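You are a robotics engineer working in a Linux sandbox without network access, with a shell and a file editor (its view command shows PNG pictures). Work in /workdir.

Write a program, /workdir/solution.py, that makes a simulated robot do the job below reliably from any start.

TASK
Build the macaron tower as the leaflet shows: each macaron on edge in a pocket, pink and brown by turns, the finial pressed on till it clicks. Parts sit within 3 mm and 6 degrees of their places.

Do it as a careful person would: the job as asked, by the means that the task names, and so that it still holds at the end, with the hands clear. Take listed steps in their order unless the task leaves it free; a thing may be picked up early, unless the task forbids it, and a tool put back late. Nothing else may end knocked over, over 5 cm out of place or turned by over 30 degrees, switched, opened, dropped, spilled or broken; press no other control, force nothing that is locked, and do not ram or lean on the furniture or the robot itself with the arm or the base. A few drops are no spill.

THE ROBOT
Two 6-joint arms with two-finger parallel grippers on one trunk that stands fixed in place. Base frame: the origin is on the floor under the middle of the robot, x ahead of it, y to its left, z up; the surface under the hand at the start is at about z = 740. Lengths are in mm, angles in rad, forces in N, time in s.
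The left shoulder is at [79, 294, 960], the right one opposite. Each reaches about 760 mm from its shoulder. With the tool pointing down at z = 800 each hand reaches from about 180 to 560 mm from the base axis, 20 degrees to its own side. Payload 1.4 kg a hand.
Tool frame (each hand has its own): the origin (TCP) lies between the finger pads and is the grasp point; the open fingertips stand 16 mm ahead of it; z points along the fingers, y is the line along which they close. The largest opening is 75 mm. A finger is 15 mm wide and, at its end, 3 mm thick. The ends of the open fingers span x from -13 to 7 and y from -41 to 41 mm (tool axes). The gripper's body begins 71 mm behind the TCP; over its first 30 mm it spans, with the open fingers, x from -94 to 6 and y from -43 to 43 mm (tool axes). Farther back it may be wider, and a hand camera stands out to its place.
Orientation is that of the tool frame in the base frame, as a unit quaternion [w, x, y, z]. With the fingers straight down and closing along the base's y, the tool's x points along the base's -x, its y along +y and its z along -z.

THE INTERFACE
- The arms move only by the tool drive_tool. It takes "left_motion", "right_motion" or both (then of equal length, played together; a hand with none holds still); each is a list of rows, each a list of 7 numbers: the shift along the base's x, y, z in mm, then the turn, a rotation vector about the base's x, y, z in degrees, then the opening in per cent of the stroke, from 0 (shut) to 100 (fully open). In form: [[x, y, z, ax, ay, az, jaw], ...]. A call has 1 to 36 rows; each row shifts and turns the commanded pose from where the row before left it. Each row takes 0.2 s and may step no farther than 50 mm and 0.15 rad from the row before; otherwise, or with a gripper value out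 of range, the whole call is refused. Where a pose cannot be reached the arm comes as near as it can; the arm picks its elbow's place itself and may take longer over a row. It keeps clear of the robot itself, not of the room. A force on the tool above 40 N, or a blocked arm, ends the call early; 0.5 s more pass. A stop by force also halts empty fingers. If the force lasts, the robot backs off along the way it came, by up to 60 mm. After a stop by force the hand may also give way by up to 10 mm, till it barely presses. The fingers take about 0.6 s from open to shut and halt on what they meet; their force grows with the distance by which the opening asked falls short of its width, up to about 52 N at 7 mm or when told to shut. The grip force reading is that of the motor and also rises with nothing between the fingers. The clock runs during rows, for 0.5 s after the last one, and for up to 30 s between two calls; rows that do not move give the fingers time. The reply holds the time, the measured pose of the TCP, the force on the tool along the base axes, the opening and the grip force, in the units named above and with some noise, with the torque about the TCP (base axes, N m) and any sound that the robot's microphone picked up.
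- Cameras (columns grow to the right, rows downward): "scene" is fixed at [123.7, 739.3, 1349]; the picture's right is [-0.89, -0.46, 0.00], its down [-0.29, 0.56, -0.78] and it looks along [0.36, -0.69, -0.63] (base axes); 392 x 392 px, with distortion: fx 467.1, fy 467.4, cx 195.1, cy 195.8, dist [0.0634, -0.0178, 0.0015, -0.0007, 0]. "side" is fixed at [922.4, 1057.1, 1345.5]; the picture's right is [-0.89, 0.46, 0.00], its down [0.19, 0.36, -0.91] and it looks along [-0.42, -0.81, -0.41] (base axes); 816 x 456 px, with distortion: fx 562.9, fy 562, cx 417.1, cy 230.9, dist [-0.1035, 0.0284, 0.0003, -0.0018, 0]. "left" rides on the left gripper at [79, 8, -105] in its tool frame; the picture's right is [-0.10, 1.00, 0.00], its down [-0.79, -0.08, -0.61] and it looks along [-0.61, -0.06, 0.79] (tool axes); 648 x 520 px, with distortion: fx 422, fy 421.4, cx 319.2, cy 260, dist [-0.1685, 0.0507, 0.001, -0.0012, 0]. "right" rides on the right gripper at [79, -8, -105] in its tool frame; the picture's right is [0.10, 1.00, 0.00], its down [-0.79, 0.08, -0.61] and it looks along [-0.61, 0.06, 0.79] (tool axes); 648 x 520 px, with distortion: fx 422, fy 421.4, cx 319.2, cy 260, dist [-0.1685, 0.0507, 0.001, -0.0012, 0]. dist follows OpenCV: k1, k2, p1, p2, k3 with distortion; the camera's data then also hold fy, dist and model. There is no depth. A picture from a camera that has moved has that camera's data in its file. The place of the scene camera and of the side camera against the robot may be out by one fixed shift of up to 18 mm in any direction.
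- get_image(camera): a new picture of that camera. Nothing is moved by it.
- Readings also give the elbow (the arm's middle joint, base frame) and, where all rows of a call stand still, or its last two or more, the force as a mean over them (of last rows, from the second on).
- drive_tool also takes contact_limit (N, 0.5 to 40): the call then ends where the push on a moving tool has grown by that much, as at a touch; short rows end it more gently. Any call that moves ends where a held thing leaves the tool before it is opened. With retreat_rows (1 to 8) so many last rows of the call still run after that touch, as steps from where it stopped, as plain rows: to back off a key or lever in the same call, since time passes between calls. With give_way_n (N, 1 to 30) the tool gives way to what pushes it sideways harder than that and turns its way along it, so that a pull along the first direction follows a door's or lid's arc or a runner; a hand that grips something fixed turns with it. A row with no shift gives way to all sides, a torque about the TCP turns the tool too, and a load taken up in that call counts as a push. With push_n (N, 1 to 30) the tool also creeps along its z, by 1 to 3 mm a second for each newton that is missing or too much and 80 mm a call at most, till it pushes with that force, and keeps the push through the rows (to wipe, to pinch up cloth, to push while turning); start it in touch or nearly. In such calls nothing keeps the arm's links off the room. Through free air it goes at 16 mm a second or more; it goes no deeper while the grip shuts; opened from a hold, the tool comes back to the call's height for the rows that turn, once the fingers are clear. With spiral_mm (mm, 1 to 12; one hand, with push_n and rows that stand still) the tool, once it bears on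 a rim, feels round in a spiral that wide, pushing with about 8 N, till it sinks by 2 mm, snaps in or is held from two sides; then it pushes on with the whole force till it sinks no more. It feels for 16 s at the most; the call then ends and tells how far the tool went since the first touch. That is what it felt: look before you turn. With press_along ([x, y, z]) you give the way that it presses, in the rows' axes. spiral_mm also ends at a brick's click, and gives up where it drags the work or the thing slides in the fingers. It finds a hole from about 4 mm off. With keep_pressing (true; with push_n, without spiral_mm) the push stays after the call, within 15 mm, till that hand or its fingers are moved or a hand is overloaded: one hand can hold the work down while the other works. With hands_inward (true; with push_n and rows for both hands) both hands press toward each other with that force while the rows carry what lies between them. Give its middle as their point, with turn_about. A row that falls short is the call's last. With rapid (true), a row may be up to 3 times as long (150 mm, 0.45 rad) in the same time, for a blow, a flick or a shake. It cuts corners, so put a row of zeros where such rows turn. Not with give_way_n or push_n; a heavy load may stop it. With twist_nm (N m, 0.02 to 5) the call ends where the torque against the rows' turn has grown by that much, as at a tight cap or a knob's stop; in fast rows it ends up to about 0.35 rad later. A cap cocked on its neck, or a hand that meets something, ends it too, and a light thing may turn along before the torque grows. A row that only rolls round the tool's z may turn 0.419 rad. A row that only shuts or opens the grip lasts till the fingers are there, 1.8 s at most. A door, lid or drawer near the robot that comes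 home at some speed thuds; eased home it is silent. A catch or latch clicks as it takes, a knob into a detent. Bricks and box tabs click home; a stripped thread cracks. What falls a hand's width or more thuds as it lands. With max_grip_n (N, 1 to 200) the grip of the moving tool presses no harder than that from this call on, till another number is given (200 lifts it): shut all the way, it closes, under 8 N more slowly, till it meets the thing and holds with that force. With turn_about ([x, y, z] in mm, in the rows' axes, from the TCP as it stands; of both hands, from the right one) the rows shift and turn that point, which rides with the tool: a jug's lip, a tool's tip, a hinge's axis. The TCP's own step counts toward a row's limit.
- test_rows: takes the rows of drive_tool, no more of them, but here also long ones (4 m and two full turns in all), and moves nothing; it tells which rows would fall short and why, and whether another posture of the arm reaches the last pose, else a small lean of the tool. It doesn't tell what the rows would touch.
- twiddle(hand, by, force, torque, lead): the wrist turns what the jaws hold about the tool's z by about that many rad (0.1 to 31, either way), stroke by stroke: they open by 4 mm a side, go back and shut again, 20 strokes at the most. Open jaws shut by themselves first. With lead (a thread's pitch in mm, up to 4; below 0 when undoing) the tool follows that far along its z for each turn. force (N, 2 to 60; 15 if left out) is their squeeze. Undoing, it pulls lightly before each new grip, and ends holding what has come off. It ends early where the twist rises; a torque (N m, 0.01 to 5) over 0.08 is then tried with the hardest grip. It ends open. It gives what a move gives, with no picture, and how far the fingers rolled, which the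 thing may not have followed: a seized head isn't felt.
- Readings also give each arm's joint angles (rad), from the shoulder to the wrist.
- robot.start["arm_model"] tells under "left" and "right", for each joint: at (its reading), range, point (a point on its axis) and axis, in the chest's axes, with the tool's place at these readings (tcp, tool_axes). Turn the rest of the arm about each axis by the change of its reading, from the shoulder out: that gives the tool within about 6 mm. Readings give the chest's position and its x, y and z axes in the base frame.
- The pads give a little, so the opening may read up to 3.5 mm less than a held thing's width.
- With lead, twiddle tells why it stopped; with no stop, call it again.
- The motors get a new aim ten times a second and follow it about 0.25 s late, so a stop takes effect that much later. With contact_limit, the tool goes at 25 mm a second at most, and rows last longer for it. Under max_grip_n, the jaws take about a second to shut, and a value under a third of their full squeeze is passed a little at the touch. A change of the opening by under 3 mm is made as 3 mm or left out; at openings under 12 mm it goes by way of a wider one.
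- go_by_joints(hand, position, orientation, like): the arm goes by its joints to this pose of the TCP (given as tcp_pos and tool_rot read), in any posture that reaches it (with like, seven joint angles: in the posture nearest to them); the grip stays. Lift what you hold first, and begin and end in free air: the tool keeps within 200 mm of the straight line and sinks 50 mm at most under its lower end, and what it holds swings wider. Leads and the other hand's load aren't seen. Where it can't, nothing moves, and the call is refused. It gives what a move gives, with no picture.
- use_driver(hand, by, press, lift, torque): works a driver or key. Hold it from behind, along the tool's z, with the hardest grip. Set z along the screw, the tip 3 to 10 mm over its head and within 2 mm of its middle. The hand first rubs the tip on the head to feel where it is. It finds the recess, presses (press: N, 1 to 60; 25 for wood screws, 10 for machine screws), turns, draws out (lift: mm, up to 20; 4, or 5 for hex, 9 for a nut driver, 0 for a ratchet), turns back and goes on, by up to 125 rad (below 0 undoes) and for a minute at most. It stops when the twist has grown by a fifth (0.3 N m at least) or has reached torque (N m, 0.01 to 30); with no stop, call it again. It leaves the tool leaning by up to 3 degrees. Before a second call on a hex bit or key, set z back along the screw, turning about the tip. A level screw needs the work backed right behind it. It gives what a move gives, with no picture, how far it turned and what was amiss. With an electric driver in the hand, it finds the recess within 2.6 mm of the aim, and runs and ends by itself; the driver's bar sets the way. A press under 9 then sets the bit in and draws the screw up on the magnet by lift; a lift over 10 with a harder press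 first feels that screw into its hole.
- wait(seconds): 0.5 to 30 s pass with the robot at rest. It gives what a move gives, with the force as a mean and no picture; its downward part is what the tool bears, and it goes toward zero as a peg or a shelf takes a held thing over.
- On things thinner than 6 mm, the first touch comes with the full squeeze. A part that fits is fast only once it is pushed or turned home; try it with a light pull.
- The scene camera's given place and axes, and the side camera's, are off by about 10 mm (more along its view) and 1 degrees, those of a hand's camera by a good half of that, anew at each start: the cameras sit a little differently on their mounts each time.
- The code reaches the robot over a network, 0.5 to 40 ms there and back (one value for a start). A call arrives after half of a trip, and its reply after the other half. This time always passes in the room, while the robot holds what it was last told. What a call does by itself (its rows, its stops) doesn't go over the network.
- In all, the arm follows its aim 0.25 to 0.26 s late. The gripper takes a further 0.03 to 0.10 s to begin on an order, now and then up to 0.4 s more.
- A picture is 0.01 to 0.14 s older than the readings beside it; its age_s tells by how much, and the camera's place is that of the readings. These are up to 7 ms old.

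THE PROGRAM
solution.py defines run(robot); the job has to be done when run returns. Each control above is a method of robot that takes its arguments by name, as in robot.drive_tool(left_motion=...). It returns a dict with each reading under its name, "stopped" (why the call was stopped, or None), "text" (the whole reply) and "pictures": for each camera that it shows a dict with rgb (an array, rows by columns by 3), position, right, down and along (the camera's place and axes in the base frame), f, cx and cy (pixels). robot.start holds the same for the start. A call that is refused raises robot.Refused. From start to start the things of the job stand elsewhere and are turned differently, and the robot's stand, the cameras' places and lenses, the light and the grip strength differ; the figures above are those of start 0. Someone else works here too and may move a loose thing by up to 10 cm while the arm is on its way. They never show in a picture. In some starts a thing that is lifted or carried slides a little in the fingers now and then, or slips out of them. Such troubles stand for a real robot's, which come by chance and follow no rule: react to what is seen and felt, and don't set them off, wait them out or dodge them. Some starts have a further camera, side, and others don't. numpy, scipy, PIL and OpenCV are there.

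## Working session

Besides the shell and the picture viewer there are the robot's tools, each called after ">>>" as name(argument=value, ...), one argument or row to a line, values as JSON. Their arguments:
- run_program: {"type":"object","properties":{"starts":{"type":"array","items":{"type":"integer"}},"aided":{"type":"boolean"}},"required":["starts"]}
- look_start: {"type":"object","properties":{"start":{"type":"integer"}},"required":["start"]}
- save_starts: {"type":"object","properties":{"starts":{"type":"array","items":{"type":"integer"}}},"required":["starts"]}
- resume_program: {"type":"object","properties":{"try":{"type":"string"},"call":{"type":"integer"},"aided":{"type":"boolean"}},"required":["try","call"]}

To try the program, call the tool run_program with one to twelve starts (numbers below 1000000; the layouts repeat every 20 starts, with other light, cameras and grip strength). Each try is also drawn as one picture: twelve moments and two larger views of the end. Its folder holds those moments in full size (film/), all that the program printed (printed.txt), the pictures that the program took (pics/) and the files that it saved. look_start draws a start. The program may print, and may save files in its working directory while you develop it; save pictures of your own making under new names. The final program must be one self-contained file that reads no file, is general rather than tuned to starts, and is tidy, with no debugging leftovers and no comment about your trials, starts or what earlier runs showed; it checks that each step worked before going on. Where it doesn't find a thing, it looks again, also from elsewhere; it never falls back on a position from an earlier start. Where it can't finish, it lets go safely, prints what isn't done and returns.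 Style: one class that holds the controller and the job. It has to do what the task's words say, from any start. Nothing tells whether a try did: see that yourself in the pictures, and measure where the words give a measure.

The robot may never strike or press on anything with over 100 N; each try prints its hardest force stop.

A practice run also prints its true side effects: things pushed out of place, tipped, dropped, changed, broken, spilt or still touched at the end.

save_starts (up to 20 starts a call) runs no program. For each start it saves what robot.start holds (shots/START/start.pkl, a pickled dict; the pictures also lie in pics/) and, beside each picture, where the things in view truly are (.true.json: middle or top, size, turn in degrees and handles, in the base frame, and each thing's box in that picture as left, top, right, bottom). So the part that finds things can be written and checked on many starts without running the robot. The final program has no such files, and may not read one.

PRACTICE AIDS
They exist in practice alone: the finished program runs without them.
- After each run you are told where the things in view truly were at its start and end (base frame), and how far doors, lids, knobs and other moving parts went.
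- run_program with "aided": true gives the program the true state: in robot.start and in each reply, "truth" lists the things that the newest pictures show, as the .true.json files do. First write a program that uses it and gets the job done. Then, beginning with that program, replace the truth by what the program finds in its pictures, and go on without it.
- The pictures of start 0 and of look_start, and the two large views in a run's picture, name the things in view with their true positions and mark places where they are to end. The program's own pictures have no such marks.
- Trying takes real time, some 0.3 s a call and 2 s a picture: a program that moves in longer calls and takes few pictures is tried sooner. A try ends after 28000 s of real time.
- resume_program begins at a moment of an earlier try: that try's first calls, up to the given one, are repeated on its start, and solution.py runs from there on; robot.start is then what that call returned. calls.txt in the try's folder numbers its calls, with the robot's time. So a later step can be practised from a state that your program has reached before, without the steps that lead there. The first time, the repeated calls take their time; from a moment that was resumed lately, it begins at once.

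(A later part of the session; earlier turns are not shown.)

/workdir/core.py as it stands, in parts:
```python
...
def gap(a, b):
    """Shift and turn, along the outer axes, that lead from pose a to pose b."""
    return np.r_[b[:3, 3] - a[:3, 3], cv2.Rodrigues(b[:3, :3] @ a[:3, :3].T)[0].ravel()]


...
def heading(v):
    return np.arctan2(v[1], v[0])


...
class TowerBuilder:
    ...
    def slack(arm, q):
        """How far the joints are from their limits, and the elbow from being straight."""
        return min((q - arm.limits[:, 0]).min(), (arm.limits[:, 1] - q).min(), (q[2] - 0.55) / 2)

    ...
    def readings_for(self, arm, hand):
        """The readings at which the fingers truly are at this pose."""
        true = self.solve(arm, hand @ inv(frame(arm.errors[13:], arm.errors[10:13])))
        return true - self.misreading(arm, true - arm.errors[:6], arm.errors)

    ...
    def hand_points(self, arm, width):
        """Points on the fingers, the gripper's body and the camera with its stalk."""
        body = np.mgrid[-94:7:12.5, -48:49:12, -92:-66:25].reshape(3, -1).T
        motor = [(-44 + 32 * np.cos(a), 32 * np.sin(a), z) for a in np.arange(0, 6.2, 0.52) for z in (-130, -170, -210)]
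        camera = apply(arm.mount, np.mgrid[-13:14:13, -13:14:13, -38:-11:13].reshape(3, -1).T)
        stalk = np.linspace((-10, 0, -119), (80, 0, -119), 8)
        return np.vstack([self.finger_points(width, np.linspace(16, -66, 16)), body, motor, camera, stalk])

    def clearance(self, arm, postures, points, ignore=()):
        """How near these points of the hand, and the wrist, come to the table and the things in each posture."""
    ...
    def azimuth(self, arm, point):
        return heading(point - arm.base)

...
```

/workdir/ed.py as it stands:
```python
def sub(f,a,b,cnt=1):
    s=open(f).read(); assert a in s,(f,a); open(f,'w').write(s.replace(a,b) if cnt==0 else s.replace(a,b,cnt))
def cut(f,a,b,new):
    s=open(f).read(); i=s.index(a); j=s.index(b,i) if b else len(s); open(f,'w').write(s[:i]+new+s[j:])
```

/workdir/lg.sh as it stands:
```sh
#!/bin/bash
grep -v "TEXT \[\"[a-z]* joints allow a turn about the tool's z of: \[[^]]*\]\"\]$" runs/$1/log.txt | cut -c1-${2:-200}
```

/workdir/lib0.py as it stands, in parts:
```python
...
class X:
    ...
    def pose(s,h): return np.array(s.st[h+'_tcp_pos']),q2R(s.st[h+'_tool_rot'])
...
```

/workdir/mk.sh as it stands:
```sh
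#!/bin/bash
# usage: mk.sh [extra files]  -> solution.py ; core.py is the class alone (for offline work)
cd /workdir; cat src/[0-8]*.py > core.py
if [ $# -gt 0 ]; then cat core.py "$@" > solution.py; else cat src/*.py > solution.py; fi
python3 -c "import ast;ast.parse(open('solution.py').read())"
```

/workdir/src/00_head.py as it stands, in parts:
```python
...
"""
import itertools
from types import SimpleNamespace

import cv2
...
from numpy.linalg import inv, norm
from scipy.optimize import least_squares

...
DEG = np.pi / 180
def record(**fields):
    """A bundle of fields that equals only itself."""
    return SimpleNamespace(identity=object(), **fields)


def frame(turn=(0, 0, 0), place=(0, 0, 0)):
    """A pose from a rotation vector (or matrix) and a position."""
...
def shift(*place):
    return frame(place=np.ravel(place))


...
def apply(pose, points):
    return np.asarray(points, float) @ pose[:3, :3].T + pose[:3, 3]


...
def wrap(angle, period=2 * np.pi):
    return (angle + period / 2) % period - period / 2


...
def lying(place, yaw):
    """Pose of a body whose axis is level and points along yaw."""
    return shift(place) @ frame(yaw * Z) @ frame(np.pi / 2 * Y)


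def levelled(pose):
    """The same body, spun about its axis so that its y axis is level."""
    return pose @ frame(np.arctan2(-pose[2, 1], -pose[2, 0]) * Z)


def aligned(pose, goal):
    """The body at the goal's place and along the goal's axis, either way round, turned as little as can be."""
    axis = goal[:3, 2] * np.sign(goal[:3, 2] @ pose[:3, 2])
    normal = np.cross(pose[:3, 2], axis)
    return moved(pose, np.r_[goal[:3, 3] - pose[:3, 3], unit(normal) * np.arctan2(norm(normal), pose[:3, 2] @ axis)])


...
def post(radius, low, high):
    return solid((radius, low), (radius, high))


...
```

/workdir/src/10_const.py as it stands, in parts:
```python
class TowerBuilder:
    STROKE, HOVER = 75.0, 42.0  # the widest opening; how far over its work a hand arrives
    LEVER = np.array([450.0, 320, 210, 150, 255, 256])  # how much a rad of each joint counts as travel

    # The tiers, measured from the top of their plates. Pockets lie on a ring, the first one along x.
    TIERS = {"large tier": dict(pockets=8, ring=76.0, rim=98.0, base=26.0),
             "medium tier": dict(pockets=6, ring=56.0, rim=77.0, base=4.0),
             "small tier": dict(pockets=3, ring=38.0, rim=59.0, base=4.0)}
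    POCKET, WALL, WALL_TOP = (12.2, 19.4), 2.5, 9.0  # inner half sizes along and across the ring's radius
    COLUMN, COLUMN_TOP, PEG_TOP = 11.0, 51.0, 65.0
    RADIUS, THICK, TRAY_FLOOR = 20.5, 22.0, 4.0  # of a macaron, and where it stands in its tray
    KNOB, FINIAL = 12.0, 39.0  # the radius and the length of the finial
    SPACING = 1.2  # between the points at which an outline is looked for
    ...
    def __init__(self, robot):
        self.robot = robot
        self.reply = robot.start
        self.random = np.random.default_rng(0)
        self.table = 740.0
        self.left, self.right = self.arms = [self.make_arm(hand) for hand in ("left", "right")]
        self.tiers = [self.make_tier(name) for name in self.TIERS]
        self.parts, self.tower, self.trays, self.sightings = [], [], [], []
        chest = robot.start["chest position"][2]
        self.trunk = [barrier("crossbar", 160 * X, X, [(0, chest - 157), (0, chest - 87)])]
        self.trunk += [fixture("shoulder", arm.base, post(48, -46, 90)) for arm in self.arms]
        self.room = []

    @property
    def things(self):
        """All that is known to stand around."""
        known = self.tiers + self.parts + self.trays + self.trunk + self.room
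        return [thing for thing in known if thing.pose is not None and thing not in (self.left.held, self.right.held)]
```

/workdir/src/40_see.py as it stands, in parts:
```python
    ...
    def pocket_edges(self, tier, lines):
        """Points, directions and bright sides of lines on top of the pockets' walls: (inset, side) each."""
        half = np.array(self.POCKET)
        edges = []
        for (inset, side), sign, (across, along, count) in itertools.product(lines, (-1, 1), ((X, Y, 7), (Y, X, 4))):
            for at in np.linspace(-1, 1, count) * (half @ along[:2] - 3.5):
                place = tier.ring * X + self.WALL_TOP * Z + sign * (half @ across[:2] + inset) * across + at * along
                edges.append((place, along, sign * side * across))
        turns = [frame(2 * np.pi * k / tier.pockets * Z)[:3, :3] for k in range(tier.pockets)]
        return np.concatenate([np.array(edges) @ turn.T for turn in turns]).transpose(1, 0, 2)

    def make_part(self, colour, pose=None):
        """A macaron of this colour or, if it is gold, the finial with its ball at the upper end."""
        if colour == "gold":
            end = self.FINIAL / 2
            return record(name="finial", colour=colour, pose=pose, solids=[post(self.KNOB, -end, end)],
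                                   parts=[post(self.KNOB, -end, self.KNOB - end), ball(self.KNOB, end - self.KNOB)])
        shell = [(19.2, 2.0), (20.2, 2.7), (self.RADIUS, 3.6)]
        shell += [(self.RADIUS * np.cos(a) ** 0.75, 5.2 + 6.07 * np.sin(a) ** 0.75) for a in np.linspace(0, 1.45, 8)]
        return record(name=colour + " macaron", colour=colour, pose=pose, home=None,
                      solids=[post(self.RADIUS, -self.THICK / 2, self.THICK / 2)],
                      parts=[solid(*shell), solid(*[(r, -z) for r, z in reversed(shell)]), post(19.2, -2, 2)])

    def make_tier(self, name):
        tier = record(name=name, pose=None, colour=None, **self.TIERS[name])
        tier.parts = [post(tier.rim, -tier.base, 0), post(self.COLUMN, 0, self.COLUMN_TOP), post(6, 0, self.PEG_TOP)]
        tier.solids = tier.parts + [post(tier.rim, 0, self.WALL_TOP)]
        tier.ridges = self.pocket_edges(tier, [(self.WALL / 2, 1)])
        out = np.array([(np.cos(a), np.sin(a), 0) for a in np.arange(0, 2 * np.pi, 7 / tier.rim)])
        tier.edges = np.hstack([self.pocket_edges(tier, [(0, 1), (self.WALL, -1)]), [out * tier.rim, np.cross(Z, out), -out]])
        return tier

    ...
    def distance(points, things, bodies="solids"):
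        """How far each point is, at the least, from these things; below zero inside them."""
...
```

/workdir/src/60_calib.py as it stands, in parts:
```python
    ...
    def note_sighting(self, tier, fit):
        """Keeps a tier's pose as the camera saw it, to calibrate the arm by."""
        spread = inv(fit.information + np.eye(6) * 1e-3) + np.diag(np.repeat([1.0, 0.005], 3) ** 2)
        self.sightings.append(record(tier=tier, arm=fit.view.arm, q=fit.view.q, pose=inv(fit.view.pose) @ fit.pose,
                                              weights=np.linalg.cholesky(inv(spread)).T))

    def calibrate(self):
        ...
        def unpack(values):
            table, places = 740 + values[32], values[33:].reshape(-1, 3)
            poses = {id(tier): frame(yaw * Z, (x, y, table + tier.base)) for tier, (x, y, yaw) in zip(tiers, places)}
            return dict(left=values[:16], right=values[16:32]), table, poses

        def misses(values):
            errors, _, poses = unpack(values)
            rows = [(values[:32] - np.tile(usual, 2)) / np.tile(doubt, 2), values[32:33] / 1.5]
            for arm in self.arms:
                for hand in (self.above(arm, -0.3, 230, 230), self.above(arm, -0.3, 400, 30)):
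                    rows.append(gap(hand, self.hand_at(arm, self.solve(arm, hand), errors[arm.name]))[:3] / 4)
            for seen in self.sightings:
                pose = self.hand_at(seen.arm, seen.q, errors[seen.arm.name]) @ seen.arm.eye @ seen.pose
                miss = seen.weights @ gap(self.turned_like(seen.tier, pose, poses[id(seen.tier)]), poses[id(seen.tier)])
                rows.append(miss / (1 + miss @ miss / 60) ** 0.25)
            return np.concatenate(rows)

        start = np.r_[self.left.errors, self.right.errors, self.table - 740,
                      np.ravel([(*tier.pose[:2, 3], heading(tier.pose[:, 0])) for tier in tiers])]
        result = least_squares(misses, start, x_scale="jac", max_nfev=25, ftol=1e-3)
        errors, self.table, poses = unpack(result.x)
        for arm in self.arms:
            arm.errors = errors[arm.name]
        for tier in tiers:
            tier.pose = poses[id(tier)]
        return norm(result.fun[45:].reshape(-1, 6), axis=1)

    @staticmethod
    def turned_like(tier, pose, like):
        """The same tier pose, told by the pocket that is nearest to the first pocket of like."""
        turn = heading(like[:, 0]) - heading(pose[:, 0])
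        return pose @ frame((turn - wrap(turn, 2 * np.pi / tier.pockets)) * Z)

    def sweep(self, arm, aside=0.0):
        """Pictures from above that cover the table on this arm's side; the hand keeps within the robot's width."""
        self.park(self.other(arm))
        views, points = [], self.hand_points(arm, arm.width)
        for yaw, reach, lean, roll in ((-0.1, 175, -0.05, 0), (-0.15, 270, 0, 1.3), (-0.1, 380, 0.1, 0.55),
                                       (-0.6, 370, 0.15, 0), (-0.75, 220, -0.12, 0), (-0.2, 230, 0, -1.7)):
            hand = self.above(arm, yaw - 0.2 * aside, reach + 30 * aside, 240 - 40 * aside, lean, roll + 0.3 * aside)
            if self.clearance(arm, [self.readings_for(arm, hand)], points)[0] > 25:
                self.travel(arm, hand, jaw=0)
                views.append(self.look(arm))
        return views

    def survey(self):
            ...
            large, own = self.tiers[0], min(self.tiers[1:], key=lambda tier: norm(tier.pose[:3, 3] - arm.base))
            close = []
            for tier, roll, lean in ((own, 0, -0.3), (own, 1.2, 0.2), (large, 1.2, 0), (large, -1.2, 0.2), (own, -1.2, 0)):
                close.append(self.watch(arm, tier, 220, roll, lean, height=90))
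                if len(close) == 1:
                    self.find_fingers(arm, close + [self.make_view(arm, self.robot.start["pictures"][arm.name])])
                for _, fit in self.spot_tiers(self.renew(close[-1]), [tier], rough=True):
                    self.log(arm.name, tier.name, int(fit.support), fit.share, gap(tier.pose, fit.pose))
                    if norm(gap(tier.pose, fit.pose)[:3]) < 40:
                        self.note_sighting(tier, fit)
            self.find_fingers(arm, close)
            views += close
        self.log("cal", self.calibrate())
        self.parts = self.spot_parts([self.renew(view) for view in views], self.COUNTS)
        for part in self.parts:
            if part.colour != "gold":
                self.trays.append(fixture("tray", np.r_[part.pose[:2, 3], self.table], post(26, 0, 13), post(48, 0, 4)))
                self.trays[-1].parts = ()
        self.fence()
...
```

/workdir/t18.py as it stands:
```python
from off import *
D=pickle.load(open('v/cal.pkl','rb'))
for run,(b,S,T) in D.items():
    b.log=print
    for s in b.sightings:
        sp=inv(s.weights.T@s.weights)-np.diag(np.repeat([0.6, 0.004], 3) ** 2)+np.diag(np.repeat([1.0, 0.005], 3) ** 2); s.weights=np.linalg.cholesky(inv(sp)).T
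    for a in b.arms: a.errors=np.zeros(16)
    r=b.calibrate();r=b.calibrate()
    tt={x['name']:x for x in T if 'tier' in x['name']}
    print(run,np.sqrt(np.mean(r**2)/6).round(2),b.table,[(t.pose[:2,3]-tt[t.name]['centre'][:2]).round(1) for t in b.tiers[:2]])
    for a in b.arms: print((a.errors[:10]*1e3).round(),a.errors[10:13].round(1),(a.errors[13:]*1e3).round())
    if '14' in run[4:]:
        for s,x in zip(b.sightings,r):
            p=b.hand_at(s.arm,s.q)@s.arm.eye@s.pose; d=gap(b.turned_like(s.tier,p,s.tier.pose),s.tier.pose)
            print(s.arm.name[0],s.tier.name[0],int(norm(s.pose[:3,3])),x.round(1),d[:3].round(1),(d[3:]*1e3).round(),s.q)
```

```bash
cd /workdir && python3 - <<'E'
from ed import *
f='src/60_calib.py'
sub(f,"def misses(values):","def misses(values, softness):")
sub(f,"** 0.25)","** softness)")
cut(f,"        start = np.r_[self.left.errors","        for arm in self.arms:\n            arm.errors","""        values = np.r_[self.left.errors, self.right.errors, self.table - 740,
                       np.ravel([(*tier.pose[:2, 3], heading(tier.pose[:, 0])) for tier in tiers])]
        for softness in (0.25, 0.5):
            values = least_squares(misses, values, x_scale="jac", max_nfev=15, ftol=1e-3, args=(softness,)).x
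        errors, self.table, poses = unpack(values)
""")
sub(f,"norm(result.fun[45:].reshape(-1, 6), axis=1)","norm(misses(values, 0)[45:].reshape(-1, 6), axis=1)")
sub(f,"""                    if norm(gap(tier.pose, fit.pose)[:3]) < 40:
                        self.note_sighting(tier, fit)
""","""                    if norm(gap(tier.pose, fit.pose)[:2]) > 20:
                        former, tier.pose = SimpleNamespace(**vars(tier)), fit.pose
                        for seen in self.sightings:
                            seen.tier = former if seen.tier is tier else seen.tier
                    self.note_sighting(tier, fit)
""")
E
./mk.sh dev.py e6.py; python3 t18.py | grep start
```

```text
010_start5 1.05 741.2145833891499 [array([6.3, 8.5]), array([-1.9, 12.7])]
011_start18 1.05 741.4675344070247 [array([ 0.2, -7.5]), array([  7.6, -12.6])]
013_start14 9.13 742.2329990762353 [array([-17.6,   0.4]), array([-14. ,  -0.1])]
014_start11 1.33 740.9191489294232 [array([-0.1,  1.9]), array([-3.3,  6.6])]
```

>>> run_program(
  starts=[18],
)

```text
start 18: the program ran to its end; ended at 393 s after 238 calls; force stops 0; side effects: none; picture: runs/015_start18/film.png
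truly, at the start (base frame, mm): large tier middle [313.0, 45.0, 785.0], turned 91.0 degrees; pink macaron middle [225.0, 217.0, 765.0], turned -92.0 degrees; brown macaron middle [281.0, 215.0, 765.0], turned -92.0 degrees; pink macaron middle [228.0, 283.0, 765.0], turned -92.0 degrees; brown macaron middle [284.0, 281.0, 765.0], turned -92.0 degrees; pink macaron middle [230.0, 349.0, 765.0], turned -92.0 degrees; brown macaron middle [286.0, 347.0, 765.0], turned -92.0 degrees; pink macaron middle [233.0, 415.0, 765.0], turned -92.0 degrees; brown macaron middle [289.0, 413.0, 765.0], turned -92.0 degrees; medium tier middle [430.0, 313.0, 774.0], turned 88.0 degrees; green macaron middle [300.0, -319.0, 765.0], turned -80.0 degrees; green macaron middle [289.0, -254.0, 765.0], turned -80.0 degrees; green macaron middle [278.0, -189.0, 765.0], turned -80.0 degrees; green macaron middle [245.0, -329.0, 765.0], turned -80.0 degrees; green macaron middle [234.0, -264.0, 765.0], turned -80.0 degrees; green macaron middle [222.0, -199.0, 765.0], turned -80.0 degrees
truly, at the end (base frame, mm): large tier middle [313.0, 45.0, 785.0], turned 91.0 degrees; pink macaron middle [365.0, 100.0, 787.0], turned 136.0 degrees; brown macaron middle [391.0, 46.0, 787.0], turned 91.0 degrees; pink macaron middle [313.0, 122.0, 787.0], turned -179.0 degrees; brown macaron middle [257.0, 97.0, 787.0], turned 46.0 degrees; pink macaron middle [238.0, 43.0, 787.0], turned 91.0 degrees; brown macaron middle [315.0, -31.0, 787.0], turned -179.0 degrees; pink macaron middle [263.0, -10.0, 787.0], turned 136.0 degrees; brown macaron middle [369.0, -8.0, 787.0], turned -134.0 degrees; medium tier middle [430.0, 313.0, 774.0], turned 88.0 degrees; green macaron middle [300.0, -319.0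, 765.0], turned -80.0 degrees; green macaron middle [289.0, -254.0, 765.0], turned -80.0 degrees; green macaron middle [278.0, -189.0, 765.0], turned -80.0 degrees; green macaron middle [245.0, -329.0, 765.0], turned -80.0 degrees; green macaron middle [234.0, -264.0, 765.0], turned -80.0 degrees; green macaron middle [222.0, -199.0, 765.0], turned -80.0 degrees
```

```bash
cd /workdir && ./lg.sh 015_start18 230 | grep -E "took|low|down|RESULT|\] \[.*\] \[.*\] \[.*\] \[|TEXT" | cut -d']' -f2- | tail -42
```

```text
 took brown macaron [-0.23 -1.   -0.85 -0.12  0.04  0.17] 21.20 6.10
 low off 2 up,tan,rad [13.66  0.55  0.95] axis [-0.46 -0.34] [-0.4, 2.0, 1.8]
 [12.34  1.28] [9.71 2.54] [8.48 1.17] [6.41 1.81] [2.51 2.01] [1.54 2.06]
 down off 2 up,tan,rad [1.35 2.2  1.13] axis [ 0.14 -0.51] [-0.2, 1.0, 1.7]
 RESULT True [-0.48  2.24  1.1 ] [-0.03 -0.26]
 took pink macaron [-0.17 -0.75  0.18 -0.12  0.05  0.26] 21.30 5.10
 low off -2.50 up,tan,rad [14.16  1.04 -2.15] axis [-0.09 -0.38] [-1.5, 2.0, 0.9]
 [10.5  -1.53] [10.64 -3.38] [ 6.96 -1.56] [ 6.44 -2.48] [ 3.99 -1.97] [ 1.59 -1.17]
 down off -2.50 up,tan,rad [ 1.68 -0.01 -1.28] axis [-0.88  0.05] [-2.1, 1.3, 3.1]
 RESULT True [ 0.63 -0.09 -0.89] [-0.55 -0.17]
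 took pink macaron [ 0.41  0.91 -1.16 -0.17  0.11  0.61] 21.20 6.90
 low off 3.20 up,tan,rad [15.04  0.83  1.25] axis [-0.03 -0.15] [0.4, 0.0, 3.3]
 [11.31  2.32] [10.03  2.43] [8.57 2.95] [6.23 3.26] [3.83 1.93] [0.79 1.85]
 down off 3.20 up,tan,rad [ 0.55 -1.66  1.1 ] axis [-0.13  0.22] [3.0, -2.7, 5.8]
 RESULT True [ 0.64 -1.67  0.96] [ 1.28 -0.64]
 took pink macaron [ 0.32  0.07 -0.94  0.01 -0.    0.01] 21.20 6.80
 low off -4 up,tan,rad [13.88  1.8  -2.96] axis [-0.33 -0.24] [0.2, 0.6, 2.9]
 [12.12 -3.59] [10.04 -4.54] [ 7.27 -4.35] [ 6.32 -4.43] [ 3.98 -3.05] [ 0.6 -2.4]
 down off -4 up,tan,rad [ 0.42  1.32 -1.5 ] axis [-0.37 -0.23] [-1.9, 1.8, 1.7]
 RESULT True [ 0.2   1.41 -1.26] [0.25 0.07]
 took pink macaron [ 0.51 -0.89 -0.21 -0.11  0.04  0.19] 21.20 6.00
 low off 5 up,tan,rad [14.28  0.44  2.92] axis [-0.06 -0.29] [-2.1, 1.3, 2.5]
 [11.13  3.5 ] [10.49  4.6 ] [7.95 4.48] [7.32 4.54] [3.29 2.15] [0.6  2.53]
 down off 5 up,tan,rad [0.7  0.21 2.59] axis [-1.22  0.19] [-8.1, 0.7, 4.6]
 RESULT True [ 1.77  1.59 -0.25] [ 0.7 -0.2]
 took brown macaron [ 0.5  -1.05 -1.25  0.01 -0.04 -0.2 ] 21.30 5.10
 low off 0 up,tan,rad [14.46  2.11 -1.01] axis [-0.91 -0.07] [0.3, 1.1, 1.7]
 [12.02 -1.07] [9.68 1.27] [8.62 0.25] [ 5.61 -1.59] [ 2.2  -0.36] [ 2.12 -0.05]
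 down off 0 up,tan,rad [ 1.85 -0.45 -0.14] axis [ 0.96 -0.5 ] [-0.5, 0.8, 2.4]
 RESULT True [ 0.48  0.19 -0.86] [1.14 0.29]
 took brown macaron [ 0.95 -0.74 -0.59  0.02 -0.17  0.1 ] 21.00 10.90
 low off 0 up,tan,rad [13.87 -0.5  -0.28] axis [-0.39 -0.04] [0.2, -0.2, 2.0]
 [11.5  -0.09] [ 9.71 -1.4 ] [8.23 0.04] [5.85 0.55] [3.99 0.76] [0.91 0.48]
 down off 0 up,tan,rad [ 0.83 -1.43  0.44] axis [-0.11  0.1 ] [-0.2, 0.7, 2.4]
 RESULT True [-0.04 -0.94  0.94] [ 0.66 -0.61]
 took brown macaron [-0.11 -0.14 -1.32 -0.02  0.06  0.41] 20.80 16.20
 low off 0 up,tan,rad [13.85  0.1  -0.25] axis [-0.21  0.34] [-0.1, 0.4, 1.8]
 [11.23 -0.02] [ 9.73 -0.15] [7.84 0.09] [6.11 0.81] [3.07 0.27] [2.33 0.77]
 down off 0 up,tan,rad [ 2.38 -0.31 -0.13] axis [0.48 0.28] [-3.6, 2.9, 1.4]
 RESULT True [ 1.91 -0.91 -0.7 ] [-1.32  0.22]
```

```bash
cd /workdir && cat > src/70_plan.py <<'E'
    # ---------------------------------------------------------------- planning grasps

    def grasps(self, thing):
        """The ways to hold a thing: how much each is disliked, its pose in the hand, its width and the room around it."""
        leans = np.arange(-24, 24) * self.NOTCH
        if thing in self.tiers:
            return [record(dislike=0, pose=frame(a * Y, (-3, 0, 2)) @ frame(spin * Z, -38 * Z), width=2 * self.COLUMN, play=9)
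                    for a in leans[np.cos(leans) < -0.6] for spin in np.arange(0, thing.notch - 0.01, self.NOTCH)]
        if thing.colour == "gold":
            ends = [record(dislike=3, pose=frame(a * X, (0, 0, 11)), width=self.FINIAL, play=7) for a in (np.pi / 2, -np.pi / 2)]
            return ends + [record(dislike=dislike, pose=frame(a * Y, place) @ shift(0, 0, 8), width=2 * self.KNOB, play=7)
                           for a in leans for dislike, place in ((0, (-2, 0, 7)), (0.5, (1, 0, 11)))]
        faces = record(dislike=0, pose=frame(np.pi / 2 * X, (-1, 0, 10)), width=self.THICK, play=5)
        return [faces] + [record(dislike=2, pose=frame(a * Y, (-1, 0, 10)), width=2 * self.RADIUS, play=4) for a in leans[:24]]

    def holds(self, arm, thing, pose, grasp):
        """Cost, readings and pose of the hand for each way to have this grasp on the thing at this pose, best first."""
        hands = (pose if thing in self.tiers else levelled(pose)) @ thing.twins @ inv(grasp.pose)
        options = []
        for hand in hands[(np.abs(hands[:, 2, 1]) < 0.1) & (hands[:, 2, 2] < -0.4)]:
            q = self.readings_for(arm, hand)
            high = self.readings_for(arm, shift(self.HOVER * Z) @ hand) if self.slack(arm, q) > 0.05 else q
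            if self.slack(arm, high) > 0.05:
                lean, glance = np.arccos(max(-hand[2, 2] - 1e-9, 0)), np.arccos(-hand[2, :3] @ arm.eye[:3, 2])
                strain = [lean / 0.45, glance / 0.35 - 2, (1.3 - q[2]) / 0.35, abs(q[5]) / 5, (abs(q[5]) - 1.7) / 0.3,
                          (abs(high[3]) - 1.3) / 0.2]
                options.append(record(cost=(np.maximum(strain, 0) ** 2).sum(), postures=(q, high), hand=hand))
        return sorted(options, key=lambda option: option.cost)

    def free_hold(self, arm, thing, pose, opening, options):
        """The best of these holds at which the open hand touches nothing; one that sees the thing is better."""
        points, best = self.hand_points(arm, opening), None
        others = [other for other in self.things if other is not thing]
        for option in options:
            if best and best.cost < option.cost:
                break
            room = self.clearance(arm, option.postures, points, [thing])
            if room[0] > 1.5 and room[1] > 6:
                eye = apply(shift(self.HOVER * Z) @ option.hand, arm.eye[:3, 3])
                option.blind = self.distance(np.linspace(pose[:3, 3], eye, 30)[4:], others, "parts").min() < 3
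                option.cost += 4 * option.blind + max(0, 1 - room[0] / 4)
                best = option if not best or option.cost < best.cost else best
        return best

    def plan(self, things, goal, start=None, limit=np.inf):
        """The best way for an arm to take one of these things to the goal in one grasp; None if none is under the limit."""
        ways, best = [], None
        for arm in self.arms:
            for grasp in self.grasps(things[0]):
                puts = self.holds(arm, things[0], goal, grasp)
                for thing in things if puts else []:
                    pose = thing.pose if start is None else start
                    takes = self.holds(arm, thing, pose, grasp)
                    if takes:
                        ways.append((grasp.dislike + takes[0].cost + puts[0].cost, arm, thing, pose, grasp, takes, puts))
        for least, arm, thing, pose, grasp, takes, puts in sorted(ways, key=lambda way: way[0]):
            if least > limit:
                break
            put = self.free_hold(arm, thing, goal, grasp.width + 2 * self.EASE, [copy(option) for option in puts])
            take = put and self.free_hold(arm, thing, pose, grasp.width + 2 * grasp.play, takes)
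            if take and grasp.dislike + take.cost + put.cost < limit:
                limit = grasp.dislike + take.cost + put.cost
                best = record(cost=limit, arm=arm, thing=thing, grasp=grasp, take=take, put=put, goal=goal)
        return best

    def free_spots(self, thing, room):
        """Places on the table, among the things that were found on it, that have this much room around them."""
        grid = np.mgrid[200:700:10, -500:500:10].reshape(2, -1).T.astype(float)
        spots = np.array([(*spot, self.table + 2) for spot in grid if cv2.pointPolygonTest(self.area, spot, False) > 0])
        others = [other for other in self.things if other is not thing and not (thing in self.tower and other in self.tower)]
        return spots[np.minimum(self.distance(spots, others), self.distance(spots + 20 * Z, others)) > room] - 2 * Z

    def rests(self, thing):
        """Poses in which the thing can be put down on the table, at a few handy spots."""
        spots, chosen = self.free_spots(thing, thing.solids[0].size + 25), []
        reach = np.array([norm(spots[:, :2] - arm.base[:2], axis=1) for arm in self.arms])
        for awkward in (np.abs(reach[0] - 380), np.abs(reach[1] - 380), reach.max(0)) * 2 if len(spots) else ():
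            taken = np.array([norm(spots - spot, axis=1) < 70 for spot in chosen]).any(0)
            chosen.append(spots[(awkward + 1e3 * taken).argmin()])
        for spot in chosen:
            yaw = self.azimuth(self.nearest_arm(spot), spot)
            if thing in self.tiers:
                yield shift(spot + thing.base * Z)
            elif thing.colour == "gold":
                yield from (shift(spot + self.FINIAL / 2 * Z), *(lying(spot + self.KNOB * Z, yaw + a) for a in (0, np.pi)))
            else:
                yield from (lying(spot + self.RADIUS * Z, yaw + a) for a in (0, np.pi / 2))

    def detour(self, things, goal, limit):
        """The best way to a pose on the table from which the goal is reached under the limit; None if there is none."""
        best = None
        for rest in self.rests(things[0]):
            onward = self.plan(things[:1], goal, rest, limit)
            way = onward and self.plan(things, rest, limit=limit - onward.cost)
            if way:
                best, limit = way, way.cost + onward.cost
        return best

    def nearest_arm(self, point):
        return self.left if point[1] > 0 else self.right

E
python3 - <<'E'
from ed import *
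sub('src/00_head.py',"import itertools\n","import itertools\nfrom copy import copy\n")
sub('src/00_head.py',"from scipy.optimize import least_squares","from scipy.optimize import least_squares, linear_sum_assignment")
sub('src/00_head.py',"def aligned(pose, goal):",'''def spins(notch):
    """All turns about z by multiples of this angle."""
    return np.array([frame(a * Z) for a in np.arange(0, 2 * np.pi - 0.01, notch)])


def spun_like(pose, like, notch):
    """The upright pose, spun by the multiple of notch that brings it nearest to like."""
    turn = heading(like[:, 0]) - heading(pose[:, 0])
    return pose @ frame((turn - wrap(turn, notch)) * Z)


def aligned(pose, goal):''')
f='src/10_const.py'
cut(f,"    # The tiers, measured","    POCKET,",'''    EASE, NOTCH = 3.0, 7.5 * DEG  # how far each finger backs off to let go; the step between the grasps that are tried

    # The tiers, measured from the top of their plates. Pockets lie on a ring, the first one along x. Turned by
    # any multiple of its notch, a tier has a pocket in line with a pink one and one of each tier between.
    TIERS = {"large tier": dict(pockets=8, ring=76.0, rim=98.0, base=26.0, notch=NOTCH, colours=("pink", "brown")),
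             "medium tier": dict(pockets=6, ring=56.0, rim=77.0, base=4.0, notch=30 * DEG, colours=("green",)),
             "small tier": dict(pockets=3, ring=38.0, rim=59.0, base=4.0, notch=60 * DEG, colours=("yellow",))}
''')
sub(f,"        self.room = []\n","        self.room, self.area = [], None\n")
f='src/40_see.py'
sub(f,"""            return record(name="finial", colour=colour, pose=pose, solids=[post(self.KNOB, -end, end)],
                                   parts=""","""            return record(name="finial", colour=colour, pose=pose, twins=spins(self.NOTCH), solids=[post(self.KNOB, -end, end)],
                          parts=""")
sub(f,"""pose=pose, home=None,
""","""pose=pose,
                      twins=np.vstack([spins(self.NOTCH), frame(np.pi * X) @ spins(self.NOTCH)]),
""")
sub(f,"        tier.ridges =","        tier.twins, tier.pitch = spins(tier.notch), 2 * np.pi / tier.pockets\n        tier.ridges =")
sub(f,"""        turns = [frame(2 * np.pi * k / tier.pockets * Z)[:3, :3] for k in range(tier.pockets)]
        return np.concatenate([np.array(edges) @ turn.T for turn in turns]).transpose(1, 0, 2)""","""        return np.concatenate([apply(turn, edges) for turn in spins(tier.pitch)]).transpose(1, 0, 2)""")
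f='src/60_calib.py'
cut(f,"    @staticmethod\n    def turned_like","    def sweep","")
sub(f,"gap(self.turned_like(seen.tier, pose, poses[id(seen.tier)]), poses[id(seen.tier)])","gap(spun_like(pose, poses[id(seen.tier)], seen.tier.pitch), poses[id(seen.tier)])")
sub(f,"SimpleNamespace(**vars(tier))","copy(tier)")
E
cat t10.py | head -30; cat runs/015_start18/calls.txt | head -3; ls -l --time-style=full-iso runs/015_start18/ runs/015_start18/pics | sed -n '2,14p'
```

```text
from off import *
import time
b=load('010_start5')
V=[getview(b,i) for i in pics(b)[:22]]
t=time.time();b.parts=b.spot_parts(V,b.COUNTS);print(time.time()-t)
for p in b.parts: print(p.name,p.pose[:3,3],p.pose[:3,2])
for t,(n,c,p) in zip(b.tiers,b.st['things']): t.pose=p
b.fence();L=b.tiers[0];a=b.left;b.right.q=b.readings_for(b.right,b.above(b.right,.5,165,240))
for k in range(8):
    t=time.time();m=[p for p in b.parts if p.colour=='pink'][0];w=b.plan(a,m,m.pose,b.seat(L,k))
    print(k,round(norm((b.seat(L,k)[:3,3]-a.base)[:2])),w and (round(w.cost,1),w.grasp.width,w.take.postures[0],w.put.postures[0],round(np.degrees(np.arccos(-w.put.hand[2,2])))),round(time.time()-t,2))
1 2.8 s drive_tool
2 5.8 s drive_tool
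3 5.8 s get_image
total 31012
-rw-r--r-- 1 agent agent     5252 1970-01-01 00:00:00.000000000 +0000 calls.txt
-rw-r--r-- 1 agent agent   863277 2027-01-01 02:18:34.642383402 +0000 ck_survey_50.pkl
drwxr-xr-x 2 agent agent     4096 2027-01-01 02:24:13.686395793 +0000 film
-rw-r--r-- 1 agent agent  1124293 1970-01-01 00:00:00.000000000 +0000 film.png
-rw-r--r-- 1 agent agent    12270 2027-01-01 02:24:00.390395307 +0000 log.txt
drwxr-xr-x 2 agent agent     4096 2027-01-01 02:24:00.173617390 +0000 pics
-rw-r--r-- 1 agent agent        0 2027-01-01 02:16:45.757949203 +0000 printed.txt
-rw-r--r-- 1 agent agent 29672456 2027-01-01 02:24:00.406395308 +0000 rec.pkl
-rw-r--r-- 1 agent agent    60061 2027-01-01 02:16:45.480938140 +0000 solution.py

runs/015_start18/pics:
total 24632
```

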